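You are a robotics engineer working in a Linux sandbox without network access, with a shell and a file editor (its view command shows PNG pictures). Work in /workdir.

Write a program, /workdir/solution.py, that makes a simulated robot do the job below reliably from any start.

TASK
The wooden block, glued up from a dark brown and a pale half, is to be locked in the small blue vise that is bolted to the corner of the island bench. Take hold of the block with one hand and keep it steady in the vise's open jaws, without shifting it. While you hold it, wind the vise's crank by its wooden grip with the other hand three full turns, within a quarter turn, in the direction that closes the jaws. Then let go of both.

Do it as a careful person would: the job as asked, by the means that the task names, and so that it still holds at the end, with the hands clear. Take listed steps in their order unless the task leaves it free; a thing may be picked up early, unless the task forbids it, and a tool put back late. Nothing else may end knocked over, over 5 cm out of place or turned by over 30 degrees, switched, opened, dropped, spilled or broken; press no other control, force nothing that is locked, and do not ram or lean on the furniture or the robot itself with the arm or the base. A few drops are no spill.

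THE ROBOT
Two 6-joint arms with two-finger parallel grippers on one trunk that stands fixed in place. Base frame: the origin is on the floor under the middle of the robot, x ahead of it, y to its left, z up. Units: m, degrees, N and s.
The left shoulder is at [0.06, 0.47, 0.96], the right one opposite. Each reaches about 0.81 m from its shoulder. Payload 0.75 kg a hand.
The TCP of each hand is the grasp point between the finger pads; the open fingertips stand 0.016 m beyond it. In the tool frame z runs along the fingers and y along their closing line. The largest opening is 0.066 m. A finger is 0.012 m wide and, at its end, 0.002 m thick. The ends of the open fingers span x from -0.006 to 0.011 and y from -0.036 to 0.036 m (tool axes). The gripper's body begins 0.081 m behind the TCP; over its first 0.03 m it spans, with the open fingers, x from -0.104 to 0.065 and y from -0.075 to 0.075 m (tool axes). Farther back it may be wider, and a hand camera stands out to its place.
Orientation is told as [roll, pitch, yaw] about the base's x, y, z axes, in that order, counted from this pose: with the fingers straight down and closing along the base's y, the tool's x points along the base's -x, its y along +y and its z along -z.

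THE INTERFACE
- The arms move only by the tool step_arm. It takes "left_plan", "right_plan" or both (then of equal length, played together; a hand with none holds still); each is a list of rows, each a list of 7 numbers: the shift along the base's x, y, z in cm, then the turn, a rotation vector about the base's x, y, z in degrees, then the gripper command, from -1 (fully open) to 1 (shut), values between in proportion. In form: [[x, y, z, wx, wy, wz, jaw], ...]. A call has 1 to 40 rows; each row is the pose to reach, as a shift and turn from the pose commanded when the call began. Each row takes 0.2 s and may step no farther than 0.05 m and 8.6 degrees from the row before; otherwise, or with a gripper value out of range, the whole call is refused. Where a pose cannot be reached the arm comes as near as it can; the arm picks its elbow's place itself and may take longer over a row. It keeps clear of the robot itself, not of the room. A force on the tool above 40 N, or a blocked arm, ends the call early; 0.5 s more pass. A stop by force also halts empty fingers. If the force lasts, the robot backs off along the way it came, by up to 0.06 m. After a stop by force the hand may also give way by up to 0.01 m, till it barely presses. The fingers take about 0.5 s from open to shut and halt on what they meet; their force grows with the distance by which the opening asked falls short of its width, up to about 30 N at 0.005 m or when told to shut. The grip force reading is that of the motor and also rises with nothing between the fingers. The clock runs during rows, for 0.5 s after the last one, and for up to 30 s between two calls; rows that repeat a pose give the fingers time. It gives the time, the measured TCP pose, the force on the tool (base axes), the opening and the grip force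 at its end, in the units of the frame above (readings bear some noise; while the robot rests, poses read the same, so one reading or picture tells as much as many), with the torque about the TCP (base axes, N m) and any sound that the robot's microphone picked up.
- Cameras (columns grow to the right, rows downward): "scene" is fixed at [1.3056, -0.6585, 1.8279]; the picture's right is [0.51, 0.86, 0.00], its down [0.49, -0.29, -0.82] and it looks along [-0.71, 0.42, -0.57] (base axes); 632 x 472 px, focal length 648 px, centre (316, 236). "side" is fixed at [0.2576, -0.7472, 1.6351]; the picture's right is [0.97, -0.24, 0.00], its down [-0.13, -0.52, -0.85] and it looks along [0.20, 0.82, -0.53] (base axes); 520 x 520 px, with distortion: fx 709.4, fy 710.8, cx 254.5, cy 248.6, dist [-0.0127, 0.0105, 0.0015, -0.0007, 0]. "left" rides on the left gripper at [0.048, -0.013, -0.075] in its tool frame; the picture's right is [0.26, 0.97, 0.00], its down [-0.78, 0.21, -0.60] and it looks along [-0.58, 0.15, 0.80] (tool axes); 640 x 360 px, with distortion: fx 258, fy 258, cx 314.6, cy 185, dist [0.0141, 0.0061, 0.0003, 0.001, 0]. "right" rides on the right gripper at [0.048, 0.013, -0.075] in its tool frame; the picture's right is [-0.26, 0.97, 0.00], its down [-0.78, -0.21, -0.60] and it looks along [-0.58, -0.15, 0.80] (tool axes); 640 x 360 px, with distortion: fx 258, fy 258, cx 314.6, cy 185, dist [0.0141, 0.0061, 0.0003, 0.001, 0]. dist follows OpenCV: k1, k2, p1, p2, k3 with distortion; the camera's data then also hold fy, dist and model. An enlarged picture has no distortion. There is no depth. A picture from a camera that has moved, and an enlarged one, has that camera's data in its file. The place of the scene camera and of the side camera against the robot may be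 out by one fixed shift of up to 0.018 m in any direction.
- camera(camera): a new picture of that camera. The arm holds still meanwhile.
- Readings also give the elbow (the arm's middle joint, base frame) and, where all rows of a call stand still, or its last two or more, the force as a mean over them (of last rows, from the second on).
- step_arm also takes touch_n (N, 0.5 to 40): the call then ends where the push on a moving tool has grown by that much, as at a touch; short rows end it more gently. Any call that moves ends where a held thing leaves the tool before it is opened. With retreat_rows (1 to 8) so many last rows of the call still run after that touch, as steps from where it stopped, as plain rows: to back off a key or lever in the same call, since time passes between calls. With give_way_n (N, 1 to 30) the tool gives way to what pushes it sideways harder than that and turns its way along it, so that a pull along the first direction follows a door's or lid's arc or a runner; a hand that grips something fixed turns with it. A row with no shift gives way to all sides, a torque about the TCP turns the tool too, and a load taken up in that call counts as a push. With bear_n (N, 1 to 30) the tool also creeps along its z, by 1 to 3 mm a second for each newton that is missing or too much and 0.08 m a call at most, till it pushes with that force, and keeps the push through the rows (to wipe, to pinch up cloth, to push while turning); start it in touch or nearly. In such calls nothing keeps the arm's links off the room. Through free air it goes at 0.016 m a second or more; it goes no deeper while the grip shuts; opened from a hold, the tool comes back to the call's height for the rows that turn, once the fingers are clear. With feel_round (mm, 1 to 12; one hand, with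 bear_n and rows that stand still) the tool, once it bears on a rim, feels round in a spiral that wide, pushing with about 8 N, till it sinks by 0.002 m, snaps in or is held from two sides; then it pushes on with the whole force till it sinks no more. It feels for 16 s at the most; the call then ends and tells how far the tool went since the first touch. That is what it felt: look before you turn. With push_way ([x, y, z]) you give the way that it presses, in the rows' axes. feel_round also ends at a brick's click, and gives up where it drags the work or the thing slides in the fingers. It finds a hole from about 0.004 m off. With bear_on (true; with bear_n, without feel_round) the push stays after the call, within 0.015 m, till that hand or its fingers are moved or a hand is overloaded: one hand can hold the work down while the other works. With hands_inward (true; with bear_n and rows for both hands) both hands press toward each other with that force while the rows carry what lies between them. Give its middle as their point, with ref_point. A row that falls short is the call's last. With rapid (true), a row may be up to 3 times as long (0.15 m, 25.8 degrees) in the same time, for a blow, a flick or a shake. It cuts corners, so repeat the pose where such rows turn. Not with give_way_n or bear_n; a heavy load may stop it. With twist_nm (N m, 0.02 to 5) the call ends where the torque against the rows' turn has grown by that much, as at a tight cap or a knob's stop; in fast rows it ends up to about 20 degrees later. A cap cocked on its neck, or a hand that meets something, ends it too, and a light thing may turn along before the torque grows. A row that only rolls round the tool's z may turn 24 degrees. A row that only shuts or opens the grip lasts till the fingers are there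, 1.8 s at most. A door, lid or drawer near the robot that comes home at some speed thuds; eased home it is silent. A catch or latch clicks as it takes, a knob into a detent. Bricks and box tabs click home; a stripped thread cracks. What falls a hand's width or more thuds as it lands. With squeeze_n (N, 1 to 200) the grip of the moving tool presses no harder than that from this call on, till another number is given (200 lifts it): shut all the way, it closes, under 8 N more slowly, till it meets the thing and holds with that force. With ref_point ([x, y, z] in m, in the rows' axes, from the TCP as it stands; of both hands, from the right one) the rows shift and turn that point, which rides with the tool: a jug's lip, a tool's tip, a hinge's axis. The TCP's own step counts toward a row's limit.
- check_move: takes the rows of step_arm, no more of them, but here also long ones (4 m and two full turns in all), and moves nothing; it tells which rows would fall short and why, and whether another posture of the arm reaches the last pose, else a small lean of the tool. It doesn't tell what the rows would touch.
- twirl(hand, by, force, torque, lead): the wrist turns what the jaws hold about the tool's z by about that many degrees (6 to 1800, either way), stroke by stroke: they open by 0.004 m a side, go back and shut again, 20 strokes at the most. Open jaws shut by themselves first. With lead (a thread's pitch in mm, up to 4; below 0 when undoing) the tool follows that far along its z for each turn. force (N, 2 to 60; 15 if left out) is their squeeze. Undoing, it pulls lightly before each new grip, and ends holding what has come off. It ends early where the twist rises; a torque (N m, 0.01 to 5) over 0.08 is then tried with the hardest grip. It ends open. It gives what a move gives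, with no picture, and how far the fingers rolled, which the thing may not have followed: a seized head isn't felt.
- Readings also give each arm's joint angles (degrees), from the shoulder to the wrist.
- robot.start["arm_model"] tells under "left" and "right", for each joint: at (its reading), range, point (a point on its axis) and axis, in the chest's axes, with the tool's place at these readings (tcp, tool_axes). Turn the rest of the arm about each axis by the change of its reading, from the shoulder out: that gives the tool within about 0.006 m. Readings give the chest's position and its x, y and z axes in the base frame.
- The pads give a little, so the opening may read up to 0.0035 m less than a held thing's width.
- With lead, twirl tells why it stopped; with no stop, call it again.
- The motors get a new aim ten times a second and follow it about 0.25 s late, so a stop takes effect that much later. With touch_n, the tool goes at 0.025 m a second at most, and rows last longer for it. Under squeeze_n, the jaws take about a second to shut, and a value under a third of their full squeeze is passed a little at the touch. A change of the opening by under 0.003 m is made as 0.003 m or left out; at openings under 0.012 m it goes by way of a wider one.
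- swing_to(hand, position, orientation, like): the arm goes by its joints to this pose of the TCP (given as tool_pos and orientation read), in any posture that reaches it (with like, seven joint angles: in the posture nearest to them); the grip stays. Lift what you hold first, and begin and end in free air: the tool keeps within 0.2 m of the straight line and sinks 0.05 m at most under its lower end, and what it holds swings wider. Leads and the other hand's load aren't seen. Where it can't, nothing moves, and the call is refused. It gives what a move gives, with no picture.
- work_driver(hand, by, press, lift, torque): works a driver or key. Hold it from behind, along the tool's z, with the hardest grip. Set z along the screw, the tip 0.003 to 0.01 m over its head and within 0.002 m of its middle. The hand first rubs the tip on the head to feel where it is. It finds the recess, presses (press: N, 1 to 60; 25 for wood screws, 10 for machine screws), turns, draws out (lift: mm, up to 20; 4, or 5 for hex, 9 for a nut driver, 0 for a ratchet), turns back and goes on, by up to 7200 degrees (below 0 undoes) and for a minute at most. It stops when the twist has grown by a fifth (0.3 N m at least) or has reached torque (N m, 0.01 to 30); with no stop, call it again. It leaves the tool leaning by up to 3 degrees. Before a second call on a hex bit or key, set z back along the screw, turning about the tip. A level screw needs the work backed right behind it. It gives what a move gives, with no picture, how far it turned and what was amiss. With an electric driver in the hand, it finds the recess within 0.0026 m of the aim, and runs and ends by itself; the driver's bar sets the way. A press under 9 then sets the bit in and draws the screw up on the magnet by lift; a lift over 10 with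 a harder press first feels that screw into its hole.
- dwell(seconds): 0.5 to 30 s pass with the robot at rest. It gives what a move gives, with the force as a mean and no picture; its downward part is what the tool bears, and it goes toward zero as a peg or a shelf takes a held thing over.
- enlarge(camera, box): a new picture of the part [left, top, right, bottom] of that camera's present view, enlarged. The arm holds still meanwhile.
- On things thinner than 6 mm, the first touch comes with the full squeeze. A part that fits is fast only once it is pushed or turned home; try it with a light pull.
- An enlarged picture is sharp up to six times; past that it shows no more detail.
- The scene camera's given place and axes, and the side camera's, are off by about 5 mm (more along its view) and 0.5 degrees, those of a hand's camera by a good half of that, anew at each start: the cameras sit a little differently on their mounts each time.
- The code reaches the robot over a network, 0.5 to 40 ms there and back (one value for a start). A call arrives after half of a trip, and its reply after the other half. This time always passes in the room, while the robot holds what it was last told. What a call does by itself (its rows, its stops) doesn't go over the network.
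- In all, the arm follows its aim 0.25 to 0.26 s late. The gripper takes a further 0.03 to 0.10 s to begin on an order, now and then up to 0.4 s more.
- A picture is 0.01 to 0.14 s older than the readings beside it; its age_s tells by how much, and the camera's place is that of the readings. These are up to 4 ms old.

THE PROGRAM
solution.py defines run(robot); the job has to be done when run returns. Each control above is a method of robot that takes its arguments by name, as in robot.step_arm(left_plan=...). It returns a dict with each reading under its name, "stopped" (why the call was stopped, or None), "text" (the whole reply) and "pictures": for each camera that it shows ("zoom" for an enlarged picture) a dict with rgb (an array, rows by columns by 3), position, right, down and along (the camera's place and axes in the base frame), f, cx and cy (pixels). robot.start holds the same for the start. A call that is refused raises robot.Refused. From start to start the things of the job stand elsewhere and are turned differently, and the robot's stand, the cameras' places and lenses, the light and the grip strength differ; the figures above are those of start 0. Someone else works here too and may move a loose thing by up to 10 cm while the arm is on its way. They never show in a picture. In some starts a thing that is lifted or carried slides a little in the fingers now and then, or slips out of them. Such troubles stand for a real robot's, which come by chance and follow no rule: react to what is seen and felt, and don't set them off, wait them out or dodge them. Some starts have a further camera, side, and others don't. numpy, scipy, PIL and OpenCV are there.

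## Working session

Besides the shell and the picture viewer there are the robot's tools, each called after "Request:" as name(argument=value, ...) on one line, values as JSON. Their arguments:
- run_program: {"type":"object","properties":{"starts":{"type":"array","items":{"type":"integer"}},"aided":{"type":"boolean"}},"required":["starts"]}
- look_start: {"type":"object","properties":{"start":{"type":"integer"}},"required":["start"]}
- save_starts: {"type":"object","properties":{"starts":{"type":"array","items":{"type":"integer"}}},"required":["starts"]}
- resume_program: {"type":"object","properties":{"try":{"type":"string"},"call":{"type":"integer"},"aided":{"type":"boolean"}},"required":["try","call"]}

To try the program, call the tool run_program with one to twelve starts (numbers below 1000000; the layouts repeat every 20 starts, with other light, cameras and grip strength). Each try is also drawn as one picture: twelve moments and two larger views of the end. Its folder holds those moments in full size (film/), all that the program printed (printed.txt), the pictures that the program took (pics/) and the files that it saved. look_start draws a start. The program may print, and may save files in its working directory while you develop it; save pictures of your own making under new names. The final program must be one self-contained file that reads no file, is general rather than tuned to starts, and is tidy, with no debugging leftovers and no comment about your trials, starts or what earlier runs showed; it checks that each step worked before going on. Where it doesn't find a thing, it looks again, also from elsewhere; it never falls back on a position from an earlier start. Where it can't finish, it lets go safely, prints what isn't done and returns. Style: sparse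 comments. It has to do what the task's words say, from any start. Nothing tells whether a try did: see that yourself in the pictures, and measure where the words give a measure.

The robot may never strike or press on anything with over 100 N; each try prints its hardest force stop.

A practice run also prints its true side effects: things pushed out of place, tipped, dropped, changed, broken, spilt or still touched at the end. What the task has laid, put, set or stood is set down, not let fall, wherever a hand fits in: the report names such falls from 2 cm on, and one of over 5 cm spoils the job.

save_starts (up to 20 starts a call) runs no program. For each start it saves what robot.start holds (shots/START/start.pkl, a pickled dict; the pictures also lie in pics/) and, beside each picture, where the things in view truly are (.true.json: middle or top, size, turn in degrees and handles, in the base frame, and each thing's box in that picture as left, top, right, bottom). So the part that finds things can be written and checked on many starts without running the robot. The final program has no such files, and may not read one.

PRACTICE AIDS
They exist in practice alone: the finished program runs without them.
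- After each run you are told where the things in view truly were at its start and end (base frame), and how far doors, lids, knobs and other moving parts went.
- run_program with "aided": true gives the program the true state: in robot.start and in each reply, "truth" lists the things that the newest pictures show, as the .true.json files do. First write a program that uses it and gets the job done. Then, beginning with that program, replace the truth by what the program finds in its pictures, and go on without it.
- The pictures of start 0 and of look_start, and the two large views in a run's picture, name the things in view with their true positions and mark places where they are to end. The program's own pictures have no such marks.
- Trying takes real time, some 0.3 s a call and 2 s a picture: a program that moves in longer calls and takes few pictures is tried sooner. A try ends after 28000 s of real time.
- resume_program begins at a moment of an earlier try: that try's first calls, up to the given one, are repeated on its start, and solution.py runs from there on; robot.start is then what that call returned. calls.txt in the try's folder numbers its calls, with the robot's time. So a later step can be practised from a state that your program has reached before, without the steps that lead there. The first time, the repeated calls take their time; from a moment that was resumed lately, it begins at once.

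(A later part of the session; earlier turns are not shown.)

```bash
cd /workdir && ls dev runs && cat dev/a_vision.py
```

```text
dev:
D.json
a_vision.py
b_hand.py
dbg.py
e1.py
e2.py
e3.py
e4.py
e5.py
fitfinger.py
fitmodel.py
kin.py
lib.py
m0.png
m1.png
mont.py
t_hand.py
t_scene.py
tri.py
vis.py

runs:
002_start1
002_start19
003_start1
004_start13
004_start14
004_start18
004_start3
004_start5
004_start7
005_start0
005_start17
005_start4
005_start8
006_start8
007_start8
"""Hold the glued block in the vise with one hand and wind the crank three turns with the other."""
import cv2
import numpy as np
from scipy.ndimage import map_coordinates
from scipy.spatial import ConvexHull
from scipy.spatial.transform import Rotation

# Vise frame: origin on the screw, y along it from the crank to the fixed jaw, z up.
CRANK_RADIUS = 0.068
GRIP_Y = -0.055
PITCH = 0.008
BLOCK_MIDDLE = np.array([0, 0.141, 0.045])
JAW_TOP = 0.065
VISE_MIDDLE = np.array([0, 0.14, 0.02])

BLUE, PALE, DARK, GLUE, STEEL, GRIP, FINGER = range(1, 8)


def unit(v):
    return v / np.linalg.norm(v, axis=-1, keepdims=True)


def spin(degrees):
    return Rotation.from_rotvec(degrees, degrees=True).as_matrix()


def turn_of(R):
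    return Rotation.from_matrix(R).as_rotvec(degrees=True)


def pose(R=None, p=(0, 0, 0)):
    T = np.eye(4)
    T[:3, 3] = p
    if R is not None:
        T[:3, :3] = R
    return T


def about(point, degrees, shift=(0, 0, 0)):
    R = spin(degrees)
    return pose(R, point - R @ point + shift)


def moved(T, points):
    return points @ T[:3, :3].T + T[:3, 3]


inverse = np.linalg.inv


class Solid:
    """The convex hull of some corners (mm), grown by a rounding radius."""

    def __init__(self, group, stuff, corners, rounding=0.0, sharp=False):
        self.group, self.stuff, self.sharp = group, stuff, sharp
        self.rounding = rounding / 1000
        corners = np.array(corners, float) / 1000
        hull = ConvexHull(corners)
        planes = hull.equations
        self.planes = planes[np.unique(planes.round(6), axis=0, return_index=True)[1]]
        pairs = [(i, j) for i, others in enumerate(hull.neighbors) for j in others
                 if j > i and planes[i, :3] @ planes[j, :3] < 0.9999]
        self.ends = np.array([corners[np.intersect1d(*hull.simplices[list(pair)])] for pair in pairs])
        self.sides = planes[np.array(pairs)]

    def depth(self, place, rays):
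        """Where rays from the camera enter the solid; place is its frame in the camera's."""
        eye = inverse(place)[:3, 3]
        height = self.planes[:, :3] @ eye + self.planes[:, 3] - 0.8 * self.rounding
        slope = rays @ place[:3, :3] @ self.planes[:, :3].T
        slope[np.abs(slope) < 1e-9] = 1e-9
        reach = -height / slope
        enter = np.where(slope < 0, reach, -np.inf).max(1)
        leave = np.where(slope > 0, reach, np.inf).min(1)
        return np.where((enter < leave) & (enter > 0), enter, np.inf)

    def edges(self, place, spacing):
        """Rows of point, direction, outward normal and crease flag for the edges the camera faces."""
        eye = inverse(place)[:3, 3]
        facing = (self.sides[:, :, :3] @ eye + self.sides[:, :, 3] > self.rounding).sum(1)
        rows = [np.zeros((0, 10))]
        for i in np.flatnonzero((facing == 1) | ((facing == 2) & self.sharp)):
            a, b = self.ends[i]
            across = np.cross(b - a, a - eye)
            count = round(np.linalg.norm(across) / np.sum(((a + b) / 2 - eye) ** 2) / spacing + 0.3)
            if count:
                normal = unit(across) * (np.sign(across @ self.sides[i, :, :3].sum(0)) or 1)
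                points = a + (np.arange(count)[:, None] + 0.5) / count * (b - a) + self.rounding * normal
                rows.append(np.c_[points, np.tile([*unit(b - a), *normal, facing[i] == 2], (count, 1))])
        return np.vstack(rows)


def prism(half, profile):
    return [(x, y, z) for x in (-half, half) for y, z in profile]


def box(half, y0, y1, z0, z1):
    return prism(half, [(y, z) for y in (y0, y1) for z in (z0, z1)])


def rod(radius, y0, y1, z=0):
    return [(radius * np.sin(a), y, z + radius * np.cos(a)) for y in (y0, y1) for a in np.arange(24) * np.pi / 12]


def finger(side, length, rounding=0.0):
    tip = np.array([(-1.5, -0.1, 14.6), (8.35, -0.1, 14.6), (8.35, 1.9, 14.6), (-1.5, 1.9, 14.6)])
    run = np.array([(-13.6, 3.7, -38.6), (3.0, 3.7, -38.6), (7.7, 17.1, -38.6), (-13.6, 17.1, -38.6)]) / 38.6
    return Solid(side, FINGER, np.vstack([tip, tip + run * length]) * [1, side, 1], rounding)


VISE = [
    Solid("body", BLUE, box(60, 95.5, 230, -35, -31), 4.8),
    Solid("body", BLUE, box(25, 80, 225, -22, 10), 4.8),
    Solid("body", BLUE, prism(40.3, [(169.5, 17), (213, 17), (187.4, 60.5), (169.5, 60.5)]), 4.8),
    Solid("body", PALE, box(45, 161, 165.3, 21, 64.8), sharp=True),
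    Solid("body", BLUE, box(17, 30.2, 65, -17.7, 23.5), 4.8),
    Solid("jaw", BLUE, prism(40.3, [(45.2, 21.7), (92.5, 21.7), (92.5, 60.5), (72, 60.5), (45.2, 29)]), 4.8),
    Solid("jaw", PALE, box(45, 96.7, 101, 21, 64.8), sharp=True),
    Solid("crank", STEEL, rod(12, -25, 26)),
    Solid("crank", STEEL, box(5, -25, -17, 0, 74)),
    Solid("crank", GRIP, rod(7.5, -82.5, -27.5, 68), 2.55),
    Solid("block", PALE, box(40, 123, 141, 15, 75), sharp=True),
    Solid("block", DARK, box(40, 141, 159, 15, 75), sharp=True),
    Solid("block", GLUE, box(38, 139.5, 142.5, 74, 76.2), 0.5),
]
FINGER_ENDS = [finger(side, 42) for side in (-1, 1)]
FINGER_COVERS = [finger(side, 72, 1.5) for side in (-1, 1)]

# What can move on the vise: crank (degrees), jaw (mm), block shift (mm) and block turn (degrees).
CRANK, JAW, SHIFT, TURN = 0, 1, slice(2, 5), slice(5, 8)


def block_place(parts):
    return about(BLOCK_MIDDLE, parts[TURN], parts[SHIFT] / 1000)


def vise_places(T, parts):
    return {"body": T, "crank": T @ pose(spin([0, parts[CRANK], 0])),
            "jaw": T @ pose(p=[0, parts[JAW] / 1000, 0]), "block": T @ block_place(parts)}


def finger_places(T, gap):
    return {side: T @ pose(p=[0, side * gap / 2, 0]) for side in (-1, 1)}


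class View:
    """A picture without distortion, with its camera."""

    def __init__(self, picture):
        rgb = picture["rgb"]
        self.focal = np.array([picture["f"], picture.get("fy", picture["f"])])
        self.centre = np.array([picture["cx"], picture["cy"]]) - 0.5
        if np.any(picture.get("dist", 0)):
            K = np.array([[self.focal[0], 0, self.centre[0]], [0, self.focal[1], self.centre[1]], [0, 0, 1]])
            maps = cv2.initUndistortRectifyMap(K, np.array(picture["dist"], float), None, K, rgb.shape[1::-1], cv2.CV_32F)
            rgb = cv2.remap(rgb, *maps, cv2.INTER_CUBIC, borderMode=cv2.BORDER_REPLICATE)
        axes = np.c_[picture["right"], picture["down"], picture["along"]]
        self.place = pose(Rotation.from_matrix(axes).as_matrix(), picture["position"])
        self.size = np.array(rgb.shape[1::-1])
        self.rgb = cv2.GaussianBlur(rgb.astype(np.float32), (0, 0), 0.7)
        red, _, blue = np.moveaxis(self.rgb, 2, 0)
        self.blueness = (blue - red) / (blue + red + 30)
        self.tones = np.moveaxis(self.rgb / 255, 2, 0)
        self.slope_maps = {}

    def pixels(self, points):
        return points[..., :2] / points[..., 2:] * self.focal + self.centre

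    def rays(self, pixels):
        return np.c_[(pixels - self.centre) / self.focal, np.ones(len(pixels))]

    def inside(self, pixels, margin=0):
        return ((pixels >= margin) & (pixels <= self.size - 1 - margin)).all(-1)

    def slopes(self, blur):
        """Directions of the blueness and brightness gradients, as complex numbers that fade where flat."""
        if blur not in self.slope_maps:
            maps = []
            for image, floor in ((self.blueness, 0.05), (self.tones.mean(0) ** 0.7, 0.03)):
                gy, gx = np.gradient(cv2.GaussianBlur(image, (0, 0), blur) * blur)
                maps.append((gx + 1j * gy) / (np.hypot(gx, gy) + floor))
            self.slope_maps[blur] = np.array(maps, np.complex64)
        return self.slope_maps[blur]


class Outline:
    """Points on the visible edges of solids that stand at given places in the camera's frame."""

    def __init__(self, view, solids, places, spacing=4.0, covers=(), margin=4):
        self.view = view
        rows = [s.edges(places[s.group], spacing / view.focal[0]) for s in solids]
        owner = np.concatenate([np.full(len(r), i) for i, r in enumerate(rows)])
        seen = [np.c_[moved(places[s.group], r[:, :3]), r[:, 3:6] @ places[s.group][:3, :3].T,
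                      r[:, 6:9] @ places[s.group][:3, :3].T] for s, r in zip(solids, rows)]
        rows, (points, along, outward) = np.vstack(rows), np.split(np.vstack(seen), 3, axis=1)
        pixels = view.pixels(points)
        along = unit(view.pixels(points + 1e-4 * along) - pixels)
        normals = np.c_[along[:, 1], -along[:, 0]]
        normals *= np.sign(((view.pixels(points + 1e-4 * outward) - pixels) * normals).sum(1))[:, None]

        everything = [*solids, *covers]
        stuffs = np.array([s.stuff for s in everything])
        rays = view.rays(np.vstack([pixels, pixels - 2 * normals, pixels + 2 * normals]))
        depths = np.array([s.depth(places[s.group], rays) for s in everything]).reshape(len(everything), 3, -1)
        _, within, beyond = np.where(np.isfinite(depths.min(0)), stuffs[depths.argmin(0)], 0)
        depths[owner, 0, np.arange(len(owner))] = np.inf
        stuff = stuffs[owner]
        keep = ((points[:, 2] > 0.01) & view.inside(pixels, margin) & (depths[:, 0].min(0) > points[:, 2] - 0.0005)
                & (within == stuff) & (beyond != FINGER) & ((beyond != stuff) | (rows[:, 9] > 0)))
        keep &= (stuff != FINGER) | (rows[:, 2] > -0.024)
        self.points, self.pixels, self.normals, self.stuff = rows[keep, :3], pixels[keep], normals[keep], stuff[keep]
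        self.blue_side = (beyond[keep] == BLUE) * 1.0 - (self.stuff == BLUE)
        self.members = {group: np.array([s.group == group for s in solids])[owner[keep]] for group in places}

    def project(self, places):
        pixels = self.pixels.copy()
        for group, members in self.members.items():
            pixels[members] = self.view.pixels(moved(places[group], self.points[members]))
        return pixels

    def agreement(self, pixels, blur):
        """How well the picture's gradients run across the edges, were their points at these pixels."""
        column, row = np.moveaxis(np.clip(np.rint(pixels), 0, self.view.size - 1).astype(int), -1, 0)
        slope = self.view.slopes(blur)[(self.blue_side == 0) * 1, row, column]
        across = slope.real * self.normals[:, 0] + slope.imag * self.normals[:, 1]
        score = np.where(self.blue_side == 0, np.abs(across) - 0.5 * np.abs(slope), across * self.blue_side)
        return score * self.view.inside(pixels)

    def offsets(self, reach):
        """Distances along the normals to the nearest strong edges, and which points have one."""
        steps = np.arange(-reach - 1, reach + 1.01, 0.5)
        where = np.moveaxis(self.pixels[:, None] + self.normals[:, None] * steps[:, None], -1, 0)[::-1]
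        profiles = np.array([map_coordinates(tone, where, order=1, mode="nearest") for tone in self.view.tones])
        rises, steps = profiles[..., 2:] - profiles[..., :-2], steps[1:-1]
        side = self.blue_side[:, None]
        strength = np.where(side != 0, (rises[2] - rises[0]) * side, np.linalg.norm(rises, axis=0))
        best = np.clip((strength * np.exp(-0.5 * (steps / reach) ** 2)).argmax(1), 1, len(steps) - 2)
        before, peak, after = (strength[np.arange(len(best)), best + k] for k in (-1, 0, 1))
        found = (peak >= before) & (peak >= after) & (peak > 0.016)
        return steps[best] + 0.25 * (before - after) / np.minimum(before - 2 * peak + after, -1e-9), found


def fit(view, solids, place, spread, x=None, reaches=(7, 5, 3, 2, 2), covers=()):
    """Finds the x, expected within spread of zero, at which the solids at place(x) lie on the picture's edges.

    Returns x, the last outline and which of its points lie on an edge."""
    spread = np.array(spread, float)
    x = np.zeros(len(spread)) if x is None else x.copy()
    free = np.flatnonzero(spread)
    stiffness = 4 / spread[free] ** 2
    for reach in reaches:
        outline = Outline(view, solids, place(x), covers=covers)
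        offsets, found = outline.offsets(reach)
        J = np.stack([((outline.project(place(x + 0.01 * d)) - outline.pixels) * outline.normals).sum(1) / 0.01
                      for d in np.eye(len(x))[free]], 1)
        step = np.zeros(len(free))
        for softness in (0.8, 0.6, 0.4, 0.3, 0.25, 0.25, 0.25):
            weights = found / (1 + ((offsets - J @ step) / (reach * softness)) ** 2)
            step = np.linalg.solve(J.T @ (J * weights[:, None]) + np.diag(stiffness),
                                   J.T @ (weights * offsets) - stiffness * x[free])
        x[free] += step
    return x, outline, found & (np.abs(offsets - J @ step) < 1)


def grid(*axes):
    return np.stack(np.meshgrid(*axes, indexing="ij"), -1).reshape(-1, len(axes))


def share(hits):
    return hits.sum() / max(len(hits), 1)


def blue_spots(view, count=4):
    score = cv2.GaussianBlur(np.clip(view.rgb[..., 2] - view.rgb[..., 0] - 20, 0, 80), (0, 0), 8)
    for _ in range(count):
        _, top, _, spot = cv2.minMaxLoc(score)
        if top < 2:
            return
        yield np.array(spot, float)
        cv2.circle(score, spot, 45, 0, -1)


def fit_whole(view, vise, parts, reaches):
    """Refines the vise's pose in the base frame, keeping it nearly upright."""
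    def at(x):
        return vise @ about(VISE_MIDDLE, x[3:], x[:3] / 1000)

    x, _, hits = fit(view, VISE, lambda x: vise_places(inverse(view.place) @ at(x), parts),
                     [50, 50, 50, 1, 1, 10], reaches=reaches)
    return at(x), share(hits) if len(hits) > 60 else 0


def find_vise(view):
    """Searches a whole picture over place, distance and turn; returns the best pose and its quality."""
    eye, candidates = view.place[:3, 3], []
    for spot in blue_spots(view):
        ray = view.place[:3, :3] @ view.rays(spot[None])[0]
        depths = [d for d in 0.15 * 1.08 ** np.arange(36) if 0.65 < (eye + d * ray)[2] < 1.15
                  and 0.25 < np.hypot(*(eye + d * ray)[:2]) < 1.0]
        if not depths:
            continue
        middle = depths[len(depths) // 2]
        blur = max(1.5, round(0.006 * view.focal[0] / middle))
        shifts = grid(*[np.arange(-9, 10) * 1.5 * blur] * 2)
        for yaw in range(0, 360, 12):
            R = spin([0, 0, yaw])
            vise = pose(R, eye + middle * ray - R @ VISE_MIDDLE)
            outline = Outline(view, VISE[:7], vise_places(inverse(view.place) @ vise, np.zeros(8)), 3 * blur,
                              VISE[7:], -200)
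            scores = np.array([outline.agreement(spot + (outline.pixels - spot) * middle / d + shifts[:, None],
                                                 blur).mean(1) for d in depths])
            i, j = np.unravel_index(scores.argmax(), scores.shape)
            point = moved(view.place, view.rays((spot + shifts[j])[None])[0] * depths[i])
            candidates.append((scores.max(), blur, pose(R, point - R @ VISE_MIDDLE)))
    candidates.sort(key=lambda c: -c[0])
    fits = [fit_whole(view, vise, np.zeros(8), (2 * blur, 1.5 * blur, blur, 2, 2)) for _, blur, vise in candidates[:5]]
    return max(fits, key=lambda f: f[1], default=(None, 0))


def fit_mount(view, mount, gap):
    """Corrects the tool's frame in the hand camera's by the fingers' outline."""
    def at(x):
        return pose(spin(x[3:]), x[:3] / 1000) @ mount

    outline = Outline(view, FINGER_ENDS, finger_places(mount, gap))
    shifts = grid(*[np.arange(-7.0, 8)] * 3)
    pixels = np.array([outline.project(finger_places(pose(p=s / 1000) @ mount, gap)) for s in shifts])
    start = np.r_[shifts[outline.agreement(pixels, 2).mean(1).argmax()], 0, 0, 0]
    x, _, hits = fit(view, FINGER_ENDS, lambda x: finger_places(at(x), gap), [3, 3, 3, 0.2, 0.2, 0.2], start, (4, 3, 2))
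    return at(x), share(hits)


def match_vise(view, seen, parts, count=4):
    """The likeliest poses of the vise in the camera's frame that lie roughly near the expected one."""
    outline = Outline(view, VISE, vise_places(seen, parts), 7, margin=-20)
    if len(outline.pixels) < 20:
        return []
    middle = outline.pixels.mean(0)
    shifts = grid(*[np.arange(-75, 76, 5)] * 2)
    anchor = view.rays(middle[None])[0] * np.median(moved(seen, outline.points)[:, 2])
    found = []
    for roll, scale in grid([-8, -4, 0, 4, 8], [0.82, 0.91, 1, 1.1, 1.21]):
        pixels = middle + (outline.pixels - middle) @ spin([0, 0, roll])[:2, :2].T * scale
        scores = outline.agreement(pixels + shifts[:, None], 3).mean(1)
        aim = view.rays((middle + shifts[scores.argmax()])[None])[0] * anchor[2]
        swing = np.degrees(np.cross(unit(anchor), unit(aim))) / 2
        found.append((scores.max(), about(anchor, swing + [0, 0, roll], aim / scale - anchor) @ seen))
    return [T for _, T in sorted(found, key=lambda f: -f[0])[:count]]


def track_vise(view, seen, parts, play, covers, fingers, search):
    """Fits the vise in a hand camera's picture; play is how far each moving part may be from its expected place."""
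    pivot = moved(seen, np.array([0, 0.06, 0.05]))

    def at(x):
        return about(pivot, x[3:6], x[:3] / 1000) @ seen

    def run_fit(start, reaches):
        step = start @ inverse(seen)
        x = np.r_[(moved(step, pivot) - pivot) * 1000, turn_of(step[:3, :3]), np.zeros(8)]
        return fit(view, VISE, lambda x: {**vise_places(at(x), parts + x[6:]), **fingers},
                   [20, 20, 20, 4, 4, 4, *play], x, reaches, covers)

    fits = [run_fit(seen, (9, 7, 5, 3, 2, 2))]
    if search or share(fits[0][2]) < 0.6:
        fits += [run_fit(start, (6, 5, 4, 3, 2, 2)) for start in match_vise(view, seen, parts)]
    x, outline, hits = max(fits, key=lambda f: share(f[2]) * len(f[2]) ** 0.3)
    return at(x), parts + x[6:], outline, hits
```

```bash
cd /workdir && cat dev/b_hand.py dev/dbg.py dev/e4.py dev/e5.py
```

```text
class Trouble(Exception):
    pass


DOWNWARD = np.diag([-1.0, 1, -1])
OPENING = 0.066


def frame(z, y):
    z = unit(np.array(z, float))
    y = unit(np.array(y, float) - z * (z @ y))
    return np.c_[np.cross(y, z), y, z]


class Hand:
    """One arm with its camera. Poses are true ones: the readings plus the error that the camera last showed."""

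    def __init__(self, job, name):
        self.job, self.name = job, name
        self.jaw = -1.0
        self.shift_error, self.turn_error = np.zeros(3), np.eye(3)
        self.mount, self.mount_quality = None, 0

    def reading(self, what):
        return self.job.readings[f"{self.name}_{what}"]

    def read_pose(self):
        R = Rotation.from_euler("xyz", self.reading("orientation"), degrees=True).as_matrix()
        return pose(R @ DOWNWARD, self.reading("tool_pos"))

    def true_pose(self):
        read = self.read_pose()
        return pose(self.turn_error @ read[:3, :3], read[:3, 3] + self.shift_error)

    def miss(self, goal):
        now = self.true_pose()
        return goal[:3, 3] - now[:3, 3], turn_of(goal[:3, :3] @ now[:3, :3].T)

    def play(self, steps, **options):
        """Runs rows of shift (m) and turn (degrees); returns why the call stopped, if it did."""
        rows = [[*map(float, np.multiply(shift, 100)), *map(float, turn), self.jaw] for shift, turn in steps]
        return self.job.call("step_arm", **{f"{self.name}_plan": rows}, **options)["stopped"]

    def move_by(self, shift, turn=(0, 0, 0), stride=0.02, **options):
        count = int(np.ceil(max(np.linalg.norm(shift) / stride, np.linalg.norm(turn) / 5, 1)))
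        count = min(count, 38)
        steps = [(np.multiply(shift, k / count), np.multiply(turn, k / count)) for k in range(1, count + 1)]
        return self.play(steps + steps[-1:] * 2, **options)

    def move_to(self, goal, **options):
        return self.move_by(*self.miss(goal), **options)

    def set_opening(self, opening, rows=4, **options):
        self.jaw = float(np.clip(1 - 2 * opening / OPENING, -1, 1))
        return self.play([(np.zeros(3), np.zeros(3))] * rows, **options)

    def look(self, play=(0,) * 8, search=False):
        """Finds the vise in the hand camera and from it the hand's true pose; returns the outline and its hits."""
        job = self.job
        view = View(job.call("camera", camera=self.name)["pictures"][self.name])
        gap = self.reading("finger_gap")
        if gap > 0.06 and self.mount_quality < 0.75:
            mount, quality = fit_mount(view, inverse(view.place) @ self.read_pose(), gap)
            if quality > self.mount_quality:
                self.mount, self.mount_quality = mount, quality
        expected = self.mount @ inverse(self.true_pose()) @ job.vise
        seen, parts, outline, hits = track_vise(view, expected, job.parts, play, FINGER_COVERS,
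                                                finger_places(self.mount, gap), search)
        true, read = job.vise @ inverse(seen) @ self.mount, self.read_pose()
        self.shift_error, self.turn_error = true[:3, 3] - read[:3, 3], true[:3, :3] @ read[:3, :3].T
        job.parts = parts
        return outline, hits


class Job:
    def __init__(self, robot):
        self.robot = robot
        self.readings = dict(robot.start)
        self.vise, self.parts = None, np.zeros(8)

    def call(self, control, **arguments):
        reply = getattr(self.robot, control)(**arguments)
        self.readings.update(reply)
        return reply

np.set_printoptions(precision=1,suppress=True,linewidth=170)
import pickle
def tr(job):
    t={x['name']:x for x in job.readings.get('truth') or []}
    o=''
    if 'glued block' in t: b=t['glued block'];o+=f" blk {b['centre']} {b['yaw']} {b['tilt']}"
    if 'vise crank' in t: o+=f" crank {t['vise crank']['now']}"
    return o
P=lambda a:CRANK_RADIUS*np.array([np.sin(np.radians(a)),0,np.cos(np.radians(a))])

np.set_printoptions(precision=1,suppress=True,linewidth=170)
def tr(job):
    t={x['name']:x for x in job.readings.get('truth') or []}
    o=''
    if 'glued block' in t: b=t['glued block'];o+=f" blk {b['centre']} {b['yaw']} {b['tilt']}"
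    if 'vise crank' in t: o+=f" crank {t['vise crank']['now']} {t['vise crank']['handles']}"
    if 'vise jaw' in t: o+=f" jaw {t['vise jaw']['now']}"
    return o
def run(robot):
    job=Job(robot)
    piv=[t for t in robot.start['truth'] if t['name']=='vise crank'][0]['pivot']
    V=job.vise=pose(p=piv)
    L,R=Hand(job,'left'),Hand(job,'right')
    def show(h,tag,goal=None,res=None):
        s=f"{tag} t{job.readings['time_s']} F {h.reading('force')} gap {h.reading('finger_gap')} {h.reading('grasp_force')}"
        if goal is not None: a,b=h.miss(goal);s+=f" miss {a*1000} {b}"
        if res is not None: s+=f" q {share(res[1]):.2f} err {h.shift_error*1000} {turn_of(h.turn_error)}"
        print(s,job.readings['stopped'] or '')
    RL=spin([0,-32,0])@DOWNWARD
    G=V@pose(RL,[-.004,.141,.0835])
    at=lambda d:pose(p=d)@G
    L.move_to(at([-.13,0,.15]))
    for d in ([-.12,0,.07],[-.05,0,.04],[-.01,0,.022],[0,0,.012],[0,0,.012],[0,0,.005],[0,0,.002],[0,0,0],[0,0,0],[0,0,0]):
        L.move_to(at(d));show(L,f'L {d}',at(d),L.look(search=d[2]>.06))
    L.set_opening(.044);show(L,'44',G,L.look());print(tr(job))
    L.set_opening(0,8,squeeze_n=15);show(L,'shut',G,L.look());print(tr(job))
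    L.look([0,0,2,2,1,2,2,2]);print(job.parts);job.parts=np.zeros(8)
    a=np.radians(35);RR=frame([np.sin(a),np.cos(a),0],[0,0,-1])
    H=V@pose(RR,np.array([0,GRIP_Y,CRANK_RADIUS])-RR@[.003,0,0])
    at=lambda d:pose(p=d)@H
    T=at([-.08,-.17,.02])
    job.call('swing_to',hand='right',position=[float(v) for v in T[:3,3]],orientation=[float(v) for v in Rotation.from_matrix(RR@DOWNWARD).as_euler('xyz',degrees=True)],like=[30,35,0,85,-35,-50,-65])
    show(R,'R far',T,R.look(search=True))
    for d in ([-.03,-.11,-.01],[0,-.06,0],[0,-.06,0],[0,0,0],[0,0,0]):
        R.move_to(at(d));show(R,f'R {d}',at(d),R.look())
    R.set_opening(0,8,squeeze_n=20);show(R,'shut',H,R.look());print(tr(job))
    P=lambda a:CRANK_RADIUS*np.array([np.sin(np.radians(a)),0,np.cos(np.radians(a))])
    p0=R.read_pose()[:3,3]
    for a0 in range(0,360,45):
        R.play([(P(a0+k*7.5)-P(a0),np.zeros(3)) for k in range(1,7)])
        d=R.read_pose()[:3,3]-p0+P(0)
        show(R,f'crank {a0+45} read {np.degrees(np.arctan2(d[0],d[2])):.1f} r {np.hypot(d[0],d[2])*1000:.1f} y {d[1]*1000:.1f}')
        job.call('camera',camera='right');print('   ',tr(job))
        if job.readings['stopped']: break
def run(robot):
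    job=Job(robot);R=Hand(job,'right');Z=np.zeros(3)
    R.play([(Z,Z)])
    T0=R.read_pose();cmd=np.zeros(3);log=[]
    def show(tag):
        T=R.read_pose()
        print(tag,'lag',(cmd-(T[:3,3]-T0[:3,3]))*1000,'turn',turn_of(T[:3,:3]@T0[:3,:3].T),'F',R.reading('force'),'M',R.reading('moment'),R.reading('finger_gap'),R.reading('grasp_force'),job.readings['stopped'] or '')
    show('0')
    for name in ('open','shut'):
        if name=='shut': R.set_opening(0,6,squeeze_n=20);show('shut')
        for w in (15,-15,-15,15):
            R.move_by(Z,[0,w,0]);show(f'{name} {w}')
        job.call('camera',camera='right');print(tr(job))
    R.set_opening(.066)
    R.move_by([0,-.06,0]);cmd+=[0,-.06,0];show('back')
    for a0 in range(0,390,30):
        R.play([(P(a0+k*7.5)-P(a0),Z) for k in range(1,5)]);cmd+=P(a0+30)-P(a0);show(f'free {a0+30}')
```

```bash
cd /workdir && ls runs/006_start8 runs/006_start8/pics runs/007_start8 && cat runs/006_start8/printed.txt && cat runs/007_start8/printed.txt && cat dev/kin.py dev/lib.py dev/mont.py
```

```text
runs/006_start8:
calls.txt
film
film.png
pics
printed.txt
solution.py

runs/006_start8/pics:
000_left.json
000_left.png
000_right.json
000_right.png
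000_scene.json
000_scene.png
000_side.json
000_side.png
003_left.json
003_left.png
006_left.json
006_left.png
008_left.json
008_left.png
010_left.json
010_left.png
013_left.json
013_left.png
015_left.json
015_left.png
017_left.json
017_left.png
019_left.json
019_left.png
022_left.json
022_left.png
024_left.json
024_left.png
026_left.json
026_left.png
029_left.json
029_left.png
030_left.json
030_left.png
033_right.json
033_right.png
035_right.json
035_right.png
037_right.json
037_right.png
040_right.json
040_right.png
042_right.json
042_right.png
044_right.json
044_right.png
047_right.json
047_right.png
049_right.json
049_right.png
051_right.json
051_right.png
054_right.json
054_right.png
056_right.json
056_right.png
058_right.json
058_right.png
060_right.json
060_right.png
063_right.json
063_right.png
065_right.json
065_right.png

runs/007_start8:
calls.txt
film
film.png
pics
printed.txt
solution.py
L [-0.12, 0, 0.07] t4.3 F [11.6, -15.7, 4.8] gap 0.0661 0.0 miss [-0.5 -1.7 -1.3] [-0.7  1.1 -0.3] q 0.71 err [ 0.7 -1.9 -0. ] [ 0.6 -0.6 -0. ] 
L [-0.05, 0, 0.04] t6.8 F [-13.3, 12.2, -4.2] gap 0.0661 0.0 miss [ 3.6 -5.5 -9.4] [ 0.9  0.9 -0.4] q 0.67 err [ 0.7 -1.6 -0.8] [ 0.6 -0.9  0.1] 
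L [-0.01, 0, 0.022] t8.5 F [-15.1, 13.2, -3.8] gap 0.0661 0.0 miss [1.4 1.2 1.6] [ 0.2 -0.1  0.1] q 0.61 err [ 0.7 -1.1 -0.8] [ 0.5 -0.6 -0.1] 
L [0, 0, 0.012] t10.3 F [-16.1, 13.4, -3.2] gap 0.0661 0.1 miss [ 0.7 -0.4  0.6] [ 0.1 -0.2 -0. ] q 0.55 err [ 0.6 -1.2 -0.8] [ 0.4 -0.7  0. ] 
L [0, 0, 0.012] t12.2 F [-16.7, 12.8, -3.1] gap 0.0661 0.1 miss [ 0.3  0.1 -0.2] [-0.  -0.1 -0. ] q 0.55 err [ 0.5 -1.4 -0.6] [ 0.6 -0.7  0. ] 
L [0, 0, 0.005] t14.1 F [1.7, -1.0, 5.6] gap 0.0661 0.0 miss [-2.2  2.3 -5. ] [0.7 0.3 0.1] q 0.60 err [ 0.7 -1.1 -0.9] [ 0.3 -0.6  0.2] 
L [0, 0, 0.002] t15.4 F [-1.2, 0.5, 5.2] gap 0.0661 0.1 miss [-0.8  0.5 -0.5] [-0.5  0.1  0.3] q 0.62 err [ 0.6 -1.1 -0.7] [ 0.9 -0.7 -0.1] 
L [0, 0, 0] t16.7 F [9.2, -10.6, 13.0] gap 0.0661 0.1 miss [-0.1 -0.1  0.8] [-0.5  0.1  0.1] q 0.54 err [-0.  -1.3 -0.4] [ 0.9 -0.7 -0. ] 
L [0, 0, 0] t18.6 F [8.3, -10.0, 11.5] gap 0.0661 0.0 miss [ 0.1 -0.1  0.7] [-0.6  0.2  0.1] q 0.58 err [-0.1 -1.3 -0.4] [ 1.  -0.7 -0.1] 
L [0, 0, 0] t20.5 F [9.2, -11.6, 12.5] gap 0.0661 0.0 miss [ 0.1 -0.2  0.6] [-0.2  0.3  0.1] q 0.57 err [-0.2 -1.3 -0.4] [ 0.9 -0.7 -0.1] 
44 t22.9 F [-0.9, -0.3, 7.4] gap 0.0447 2.1 miss [-0.9 -2.7  0.5] [-0.2  0.1 -0.3] q 0.53 err [ 0.1 -1.3 -0.7] [ 1.  -0.7 -0. ] 
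 blk [0.54, 0.141, 0.935] 0.0 0 crank 0.0 [[0.54, -0.057, 0.958]] jaw 0.0
shut t26.6 F [4.7, -6.1, 8.6] gap 0.0357 12.1 miss [-1.5 -0.2  1.2] [-1.1  0.3 -0.1] q 0.52 err [ 1.  -3.3 -1.5] [ 2.2 -1.1 -0.1] 
 blk [0.54, 0.143, 0.935] 0.0 0 crank 0.0 [[0.54, -0.057, 0.958]] jaw 0.0
[ 0.   0.   0.8  1.8 -0.8  0.3 -0.5 -0. ]
R far t32.5 F [4.5, 3.6, 6.4] gap 0.0661 0.0 miss [-5.6 10.3 -3. ] [-0.8  0.4  3.2] q 0.64 err [  5.  -11.1   4.9] [ 1.1 -0.8 -3.4] 
R [-0.03, -0.11, -0.01] t35.1 F [-12.8, -7.2, 5.4] gap 0.0661 0.1 miss [0.9 5.9 6.6] [ 0.3 -0.3 -0.3] q 0.64 err [  7.7 -14.1   4.4] [ 1.  -1.1 -2.8] 
R [0, -0.06, 0] t37.0 F [-13.5, -9.2, 3.9] gap 0.0661 0.1 miss [-1.4 -0.7  1.6] [ 0.1 -0.1 -0.2] q 0.54 err [  8.5 -12.1   5.1] [ 1.1 -0.8 -2.4] 
R [0, -0.06, 0] t38.8 F [-4.5, -5.1, 0.5] gap 0.0661 0.1 miss [-1.3 -1.9  1.6] [ 0.2 -0.  -0.2] q 0.53 err [  8.3 -11.4   5.2] [ 1.1 -0.8 -2.5] 
R [0, 0, 0] t40.9 F [-13.1, -11.0, 3.5] gap 0.0661 0.0 miss [ 1.4  1.7 -0.1] [-0.3 -0.5 -0.2] q 0.61 err [  8.7 -11.4   4.6] [ 1.1 -0.4 -2.5] 
R [0, 0, 0] t42.3 F [-13.2, -10.7, 4.2] gap 0.0661 0.0 miss [-0.7 -0.9 -1.1] [-0.1  0.1  0.3] q 0.64 err [  8.6 -11.3   4.7] [ 1.2 -0.4 -2.5] 
shut t47.1 F [-7.2, -7.2, 5.3] gap 0.0197 19.5 miss [-0.8 -1.7  0. ] [ 0.3 -0.3  0.4] q 0.68 err [  8.4 -11.3   4.8] [ 1.1 -0.2 -2.5] 
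 blk [0.54, 0.143, 0.935] 0.0 1 crank 0.1 [[0.54, -0.057, 0.958]] jaw 0.0
crank 45 read 41.5 r 71.5 y 1.4 t49.5 F [-14.3, -9.8, 8.8] gap 0.0177 19.2 
     blk [0.54, 0.143, 0.935] 0.0 1 crank 37.3 [[0.581, -0.056, 0.944]] jaw 0.0008
crank 90 read 71.2 r 77.1 y 2.1 t51.8 F [-2.5, -0.8, 14.7] gap 0.0165 20.4 
     blk [0.54, 0.143, 0.935] 0.0 1 crank 68.2 [[0.603, -0.055, 0.915]] jaw 0.0015
crank 135 read 102.5 r 72.1 y -2.1 t53.4 F [-9.3, -5.5, -2.1] gap 0.018 19.7 stopped in row 6 (right hand): the force on the tool passed its limit at 41 N (the readings are from after the stop); the commanded pose is now the measured one
     blk [0.54, 0.142, 0.936] 0.0 1 crank 102.9 [[0.606, -0.055, 0.875]] jaw 0.0023
crank 180 read 107.0 r 70.6 y -4.3 t54.9 F [-5.3, -3.0, 1.5] gap 0.0191 19.1 stopped in row 3 (right hand): the force on the tool passed its limit at 43 N (the readings are from after the stop); the commanded pose is now the measured one
     blk [0.539, 0.142, 0.936] 0.0 1 crank 107.3 [[0.605, -0.055, 0.87]] jaw 0.0024
crank 225 read 117.6 r 67.9 y -6.6 t55.8 F [-25.8, -16.6, 5.0] gap 0.0197 22.4 stopped in row 3 (right hand): the force on the tool passed its limit at 40 N (the readings are from after the stop); the commanded pose is now the measured one
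     blk [0.539, 0.141, 0.936] 0.0 0 crank 117.4 [[0.6, -0.054, 0.859]] jaw 0.0026
crank 270 read 124.6 r 65.9 y -7.3 t57.0 F [-15.6, -9.3, 5.4] gap 0.0194 21.3 stopped in row 3 (right hand): the force on the tool passed its limit at 40 N (the readings are from after the stop); the commanded pose is now the measured one
     blk [0.539, 0.142, 0.935] 0.0 0 crank 123.7 [[0.597, -0.054, 0.852]] jaw 0.0027
crank 315 read 106.0 r 70.5 y -7.3 t58.8 F [-24.6, -17.1, -1.0] gap 0.0197 21.6 
     blk [0.539, 0.141, 0.936] 0.0 0 crank 106.2 [[0.605, -0.055, 0.871]] jaw 0.0024
crank 360 read 77.6 r 116.5 y 5.4 t60.9 F [-1.9, -1.6, 1.2] gap 0.007 18.9 stopped in row 6 (right hand): the force on the tool passed its limit at 40 N (the readings are from after the stop); the commanded pose is now the measured one
     blk [0.539, 0.142, 0.935] 0.0 0 crank 67.4 [[0.603, -0.056, 0.916]] jaw 0.0015
0 lag [0. 0. 0.] turn [0. 0. 0.] F [-11.3, -10.1, 3.2] M [0.27, -0.22, 0.24] 0.0661 0.1 
open 15 lag [ 1.9 -1.4 23.3] turn [-1.6 16.6 -0.4] F [0.9, 2.0, -7.3] M [-0.14, 0.07, -0.02] 0.0661 0.1 
open -15 lag [-3.1 -1.9 -4.7] turn [-0.1 -0.3 -0.2] F [2.7, 2.1, 5.3] M [-0.34, 0.21, -0.11] 0.0661 0.2 
open -15 lag [ 0.8 -2.8  0.1] turn [ -0.7 -14.5   0.1] F [-10.2, -7.6, 6.7] M [-0.44, 0.23, -0.05] 0.0661 0.0 
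open 15 lag [-2.4 -2.3 18. ] turn [-1.1  0.9 -0.1] F [13.4, 8.8, -10.1] M [0.35, -0.2, 0.09] 0.0661 0.1 
 blk [0.54, 0.143, 0.935] 0.0 1 crank 0.0
shut lag [-2.5 -2.6  1.4] turn [ 0.1  0.1 -0.3] F [5.3, 2.9, -1.1] M [0.22, -0.21, 0.15] 0.0191 19.0 
shut 15 lag [-2.7 -0.7  1.3] turn [ 0.1 14.8 -0.5] F [-1.0, -1.2, -1.2] M [0.42, -0.37, 0.05] 0.0194 20.9 
shut -15 lag [-2.3 -2.2  1.2] turn [-0.4  0.7 -0.3] F [3.3, 1.8, 3.5] M [-0.51, 0.35, -0.07] 0.0191 20.5 
shut -15 lag [ 0.  -2.8  1.6] turn [ -0.  -13.7  -0.1] F [-4.6, -2.4, 5.2] M [-0.43, 0.5, -0.13] 0.0194 21.3 
shut 15 lag [-4.6 -2.1  1.6] turn [-0.2 -1.  -0.5] F [11.2, 8.2, 0.3] M [0.43, -0.53, 0.14] 0.0197 21.8 
 blk [0.54, 0.142, 0.935] 0.0 1 crank 4.1
back lag [-1.  -3.7 17.4] turn [-1.1  1.4 -0.1] F [13.8, 9.7, -8.0] M [-0.36, 0.21, -0.23] 0.0658 0.2 
free 30 lag [ 2.9 -2.7 -1.7] turn [-0.2  0.2  0.1] F [-15.2, -7.8, 4.1] M [0.36, -0.19, 0.14] 0.0658 0.1 
free 60 lag [ 2.5 -2.6  1.9] turn [-0.6  0.6 -0.1] F [-14.8, -5.2, 6.6] M [-0.32, 0.23, -0.3] 0.0658 0.0 
free 90 lag [ 2.3 -2.1  2.3] turn [-0.4  0.9 -0. ] F [-13.7, -6.7, 7.4] M [-0.37, 0.22, -0.14] 0.0658 0.0 
free 120 lag [-2.6 -1.7 -4.5] turn [-0.1 -0.  -0.3] F [4.9, 1.1, 4.1] M [-0.43, 0.23, -0.12] 0.0658 0.1 
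free 150 lag [-2.8 -1.3 -5.4] turn [-0.1 -0.1 -0.2] F [7.1, 2.7, 3.2] M [-0.44, 0.27, -0.09] 0.0658 0.1 
free 180 lag [ 0.6 -0.7  8.6] turn [-0.7  1.  -0.2] F [9.9, 4.3, -6.7] M [-0.41, 0.25, -0.03] 0.0658 0.1 
free 210 lag [ 1.6 -0.7 14.2] turn [-1.   1.6 -0.2] F [11.4, 6.5, -13.6] M [-0.41, 0.29, -0.01] 0.0658 0.1 
free 240 lag [ 1.  -0.4 12.2] turn [-0.9  1.4 -0.2] F [10.1, 5.7, -11.7] M [-0.09, 0.07, 0.09] 0.0658 0.1 
free 270 lag [-1.2 -1.7 11. ] turn [-0.8  0.8 -0.2] F [9.9, 5.7, -13.4] M [0.3, -0.25, 0.11] 0.0658 0.1 
free 300 lag [ 3.3 -1.5 15.6] turn [-1.2  1.6 -0. ] F [-3.7, -0.9, -8.9] M [0.34, -0.2, 0.02] 0.0658 0.0 
free 330 lag [ 3.1 -3.3 17.2] turn [-1.1  1.6  0.2] F [-4.9, -1.3, -8.1] M [0.36, -0.23, 0.07] 0.0658 0.1 
free 360 lag [ 3.3 -3.4 -1.1] turn [-0.1 -0.1  0.2] F [-14.6, -6.7, 3.5] M [0.37, -0.24, 0.13] 0.0658 0.0 
free 390 lag [ 2.  -2.8 -1.3] turn [0.  0.  0.2] F [-14.8, -8.4, 4.8] M [0.37, -0.21, 0.13] 0.0658 0.0 
import numpy as np,pickle
from scipy.spatial.transform import Rotation as Rot
from scipy.optimize import least_squares
S=pickle.load(open('/workdir/shots/0/start.pkl','rb'))
R0=np.diag([-1.,1,-1])
def fk(h,q):
    m=S['arm_model'][h];R=np.eye(3);t=np.zeros(3)
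    for a,p,q0,qi in zip(m['axis'],m['point'],m['at'],q):
        a=np.array(a);p=np.array(p)
        if not a.any(): continue
        r=Rot.from_rotvec(a/np.linalg.norm(a)*np.radians(qi-q0)).as_matrix()
        t=t+R@(p-r@p);R=R@r
    return R@m['tcp']+t+[0,0,.96],R@np.array(m['tool_axes']).T
def ik(h,p,R,q0):
    idx=[0,1,3,4,5,6];rg=np.array(S['arm_model'][h]['range'])[idx]
    def f(x):
        q=np.zeros(7);q[idx]=x;a,b=fk(h,q)
        return np.r_[(a-p)*1000,Rot.from_matrix(b@R.T).as_rotvec()*200]
    r=least_squares(f,np.clip(np.array(q0,float)[idx],rg[:,0]+.1,rg[:,1]-.1),bounds=(rg[:,0],rg[:,1]))
    q=np.zeros(7);q[idx]=r.x
    return q,np.linalg.norm(r.fun)
def frame(z,y):
    z=np.array(z,float);z/=np.linalg.norm(z);y=np.array(y,float);y-=z*(y@z);y/=np.linalg.norm(y)
    return np.c_[np.cross(y,z),y,z]
if __name__=='__main__':
    np.set_printoptions(precision=0,suppress=True,linewidth=150)
    for X,Y in((.54,0),(.59,0),(.54,.05)):
      for pit in (20,30,40,50,60):
        R=Rot.from_euler('xyz',[0,-pit,0],degrees=True).as_matrix()@R0
        print('L',X,Y,pit,*ik('left',np.array([X,Y+.141,.97]),R,[30,20,0,70,0,60,0]))
    for X,Y in((.54,0),(.59,0)):
      for al,el in ((25,0),(35,0),(45,0),(35,30),(45,30),(45,45),(55,30)):
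        a=np.radians(al);e=np.radians(el)
        z=[np.sin(a)*np.cos(e),np.cos(a),-np.sin(a)*np.sin(e)]
        for sg in (1,):
            R=frame(z,sg*np.cross([0,1,0],z))
            q=[30,30,0,60,-90,50,0];out=[]
            for th in np.radians(np.arange(0,360,45)):
                q,er=ik('right',np.array([X+.068*np.sin(th),Y-.057,.89+.068*np.cos(th)]),R,q);out.append(np.r_[q,er])
            out=np.array(out);print('R',X,al,el,sg,out.min(0),out.max(0),np.round(R[:,0]*100))
import numpy as np, cv2, pickle
from scipy.spatial.transform import Rotation as Rot
np.set_printoptions(precision=4,suppress=True,linewidth=170)
R0=np.diag([-1.,1,-1])
def rot(o): return Rot.from_euler('xyz',o,degrees=True).as_matrix()@R0
def rpy(R): return Rot.from_matrix(R@R0).as_euler('xyz',degrees=True)
def frame(z,y):
    z=np.array(z,float);z/=np.linalg.norm(z);y=np.array(y,float);y-=z*(y@z);y/=np.linalg.norm(y)
    return np.c_[np.cross(y,z),y,z]
def proj(c,p):
    d=np.array(p)-c['position']
    return c['cx']+c['f']*d@c['right']/(d@c['along']), c['cy']+c['f']*d@c['down']/(d@c['along'])
class B:
    def __init__(s,robot):
        s.robot=robot;s.r=robot.start;s.jaw={'left':-1,'right':-1};s.truth={};s.note(s.r)
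    def note(s,r):
        if 'left_tool_pos' in r: s.r=r
        for t in r.get('truth') or []: s.truth[t['name']]=t
        return r
    def pose(s,h): return np.array(s.r[h+'_tool_pos']),rot(s.r[h+'_orientation'])
    def show(s,h,tag=''):
        r=s.r
        print(tag,h,'t',r['time_s'],r[h+'_tool_pos'],r[h+'_orientation'],'F',r[h+'_force'],'gap',r[h+'_finger_gap'],r[h+'_grasp_force'],'q',r[h+'_joint angles'],r['stopped'] or '')
    def shift(s,h,d,w=(0,0,0),step=.025,turn=6,**k):
        d=np.array(d,float);w=np.array(w,float)
        n=int(max(1,np.ceil(np.linalg.norm(d)/step),np.ceil(np.linalg.norm(w)/turn)))
        rows=[[*(d*100*i/n),*(w*i/n),s.jaw[h]] for i in range(1,n+1)]
        rows+=[rows[-1]]
        return s.note(s.robot.step_arm(**{h+'_plan':[[float(v) for v in r] for r in rows]},**k))
    def go(s,h,p,R,**k):
        p0,Q=s.pose(h)
        return s.shift(h,p-p0,Rot.from_matrix(R@Q.T).as_rotvec(degrees=True),**k)
    def grip(s,h,j,n=5,**k):
        s.jaw[h]=j
        return s.note(s.robot.step_arm(**{h+'_plan':[[0,0,0,0,0,0,j]]*n},**k))
    def zoom(s,cam,p,half):
        c=s.robot.start['pictures'][cam]
        u,v=proj(c,p);w=c['f']*half/np.linalg.norm(p-c['position']);H,W=c['rgb'].shape[:2]
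        return s.note(s.robot.enlarge(camera=cam,box=[int(max(0,u-w)),int(max(0,v-w*H/W)),int(min(W,u+w)),int(min(H,v+w*H/W))]))
import cv2,sys,glob,numpy as np
def mont(ims,cols,out,w=640):
    ims=[cv2.resize(m,(w,int(m.shape[0]*w/m.shape[1])),interpolation=cv2.INTER_AREA if m.shape[1]>w else cv2.INTER_CUBIC) for m in ims]
    rows=[]
    for i in range(0,len(ims),cols):
        r=ims[i:i+cols];H=max(m.shape[0] for m in r)
        o=np.zeros((H,w*cols,3),np.uint8)
        for j,m in enumerate(r): o[:m.shape[0],j*w:j*w+w]=m
        rows.append(o)
    cv2.imwrite(out,np.vstack(rows))
if __name__=='__main__':
    cols=int(sys.argv[1]);w=int(sys.argv[2]);ims=[]
    for f in sys.argv[3:]:
        m=cv2.imread(f);cv2.putText(m,f.split('/')[1][:14]+' '+f.split('/')[-1][:-4] if f.count('/')>1 else f,(3,14),0,0.5,(0,255,255),1);ims.append(m)
    mont(ims,cols,'/workdir/dev/m0.png',w)
```

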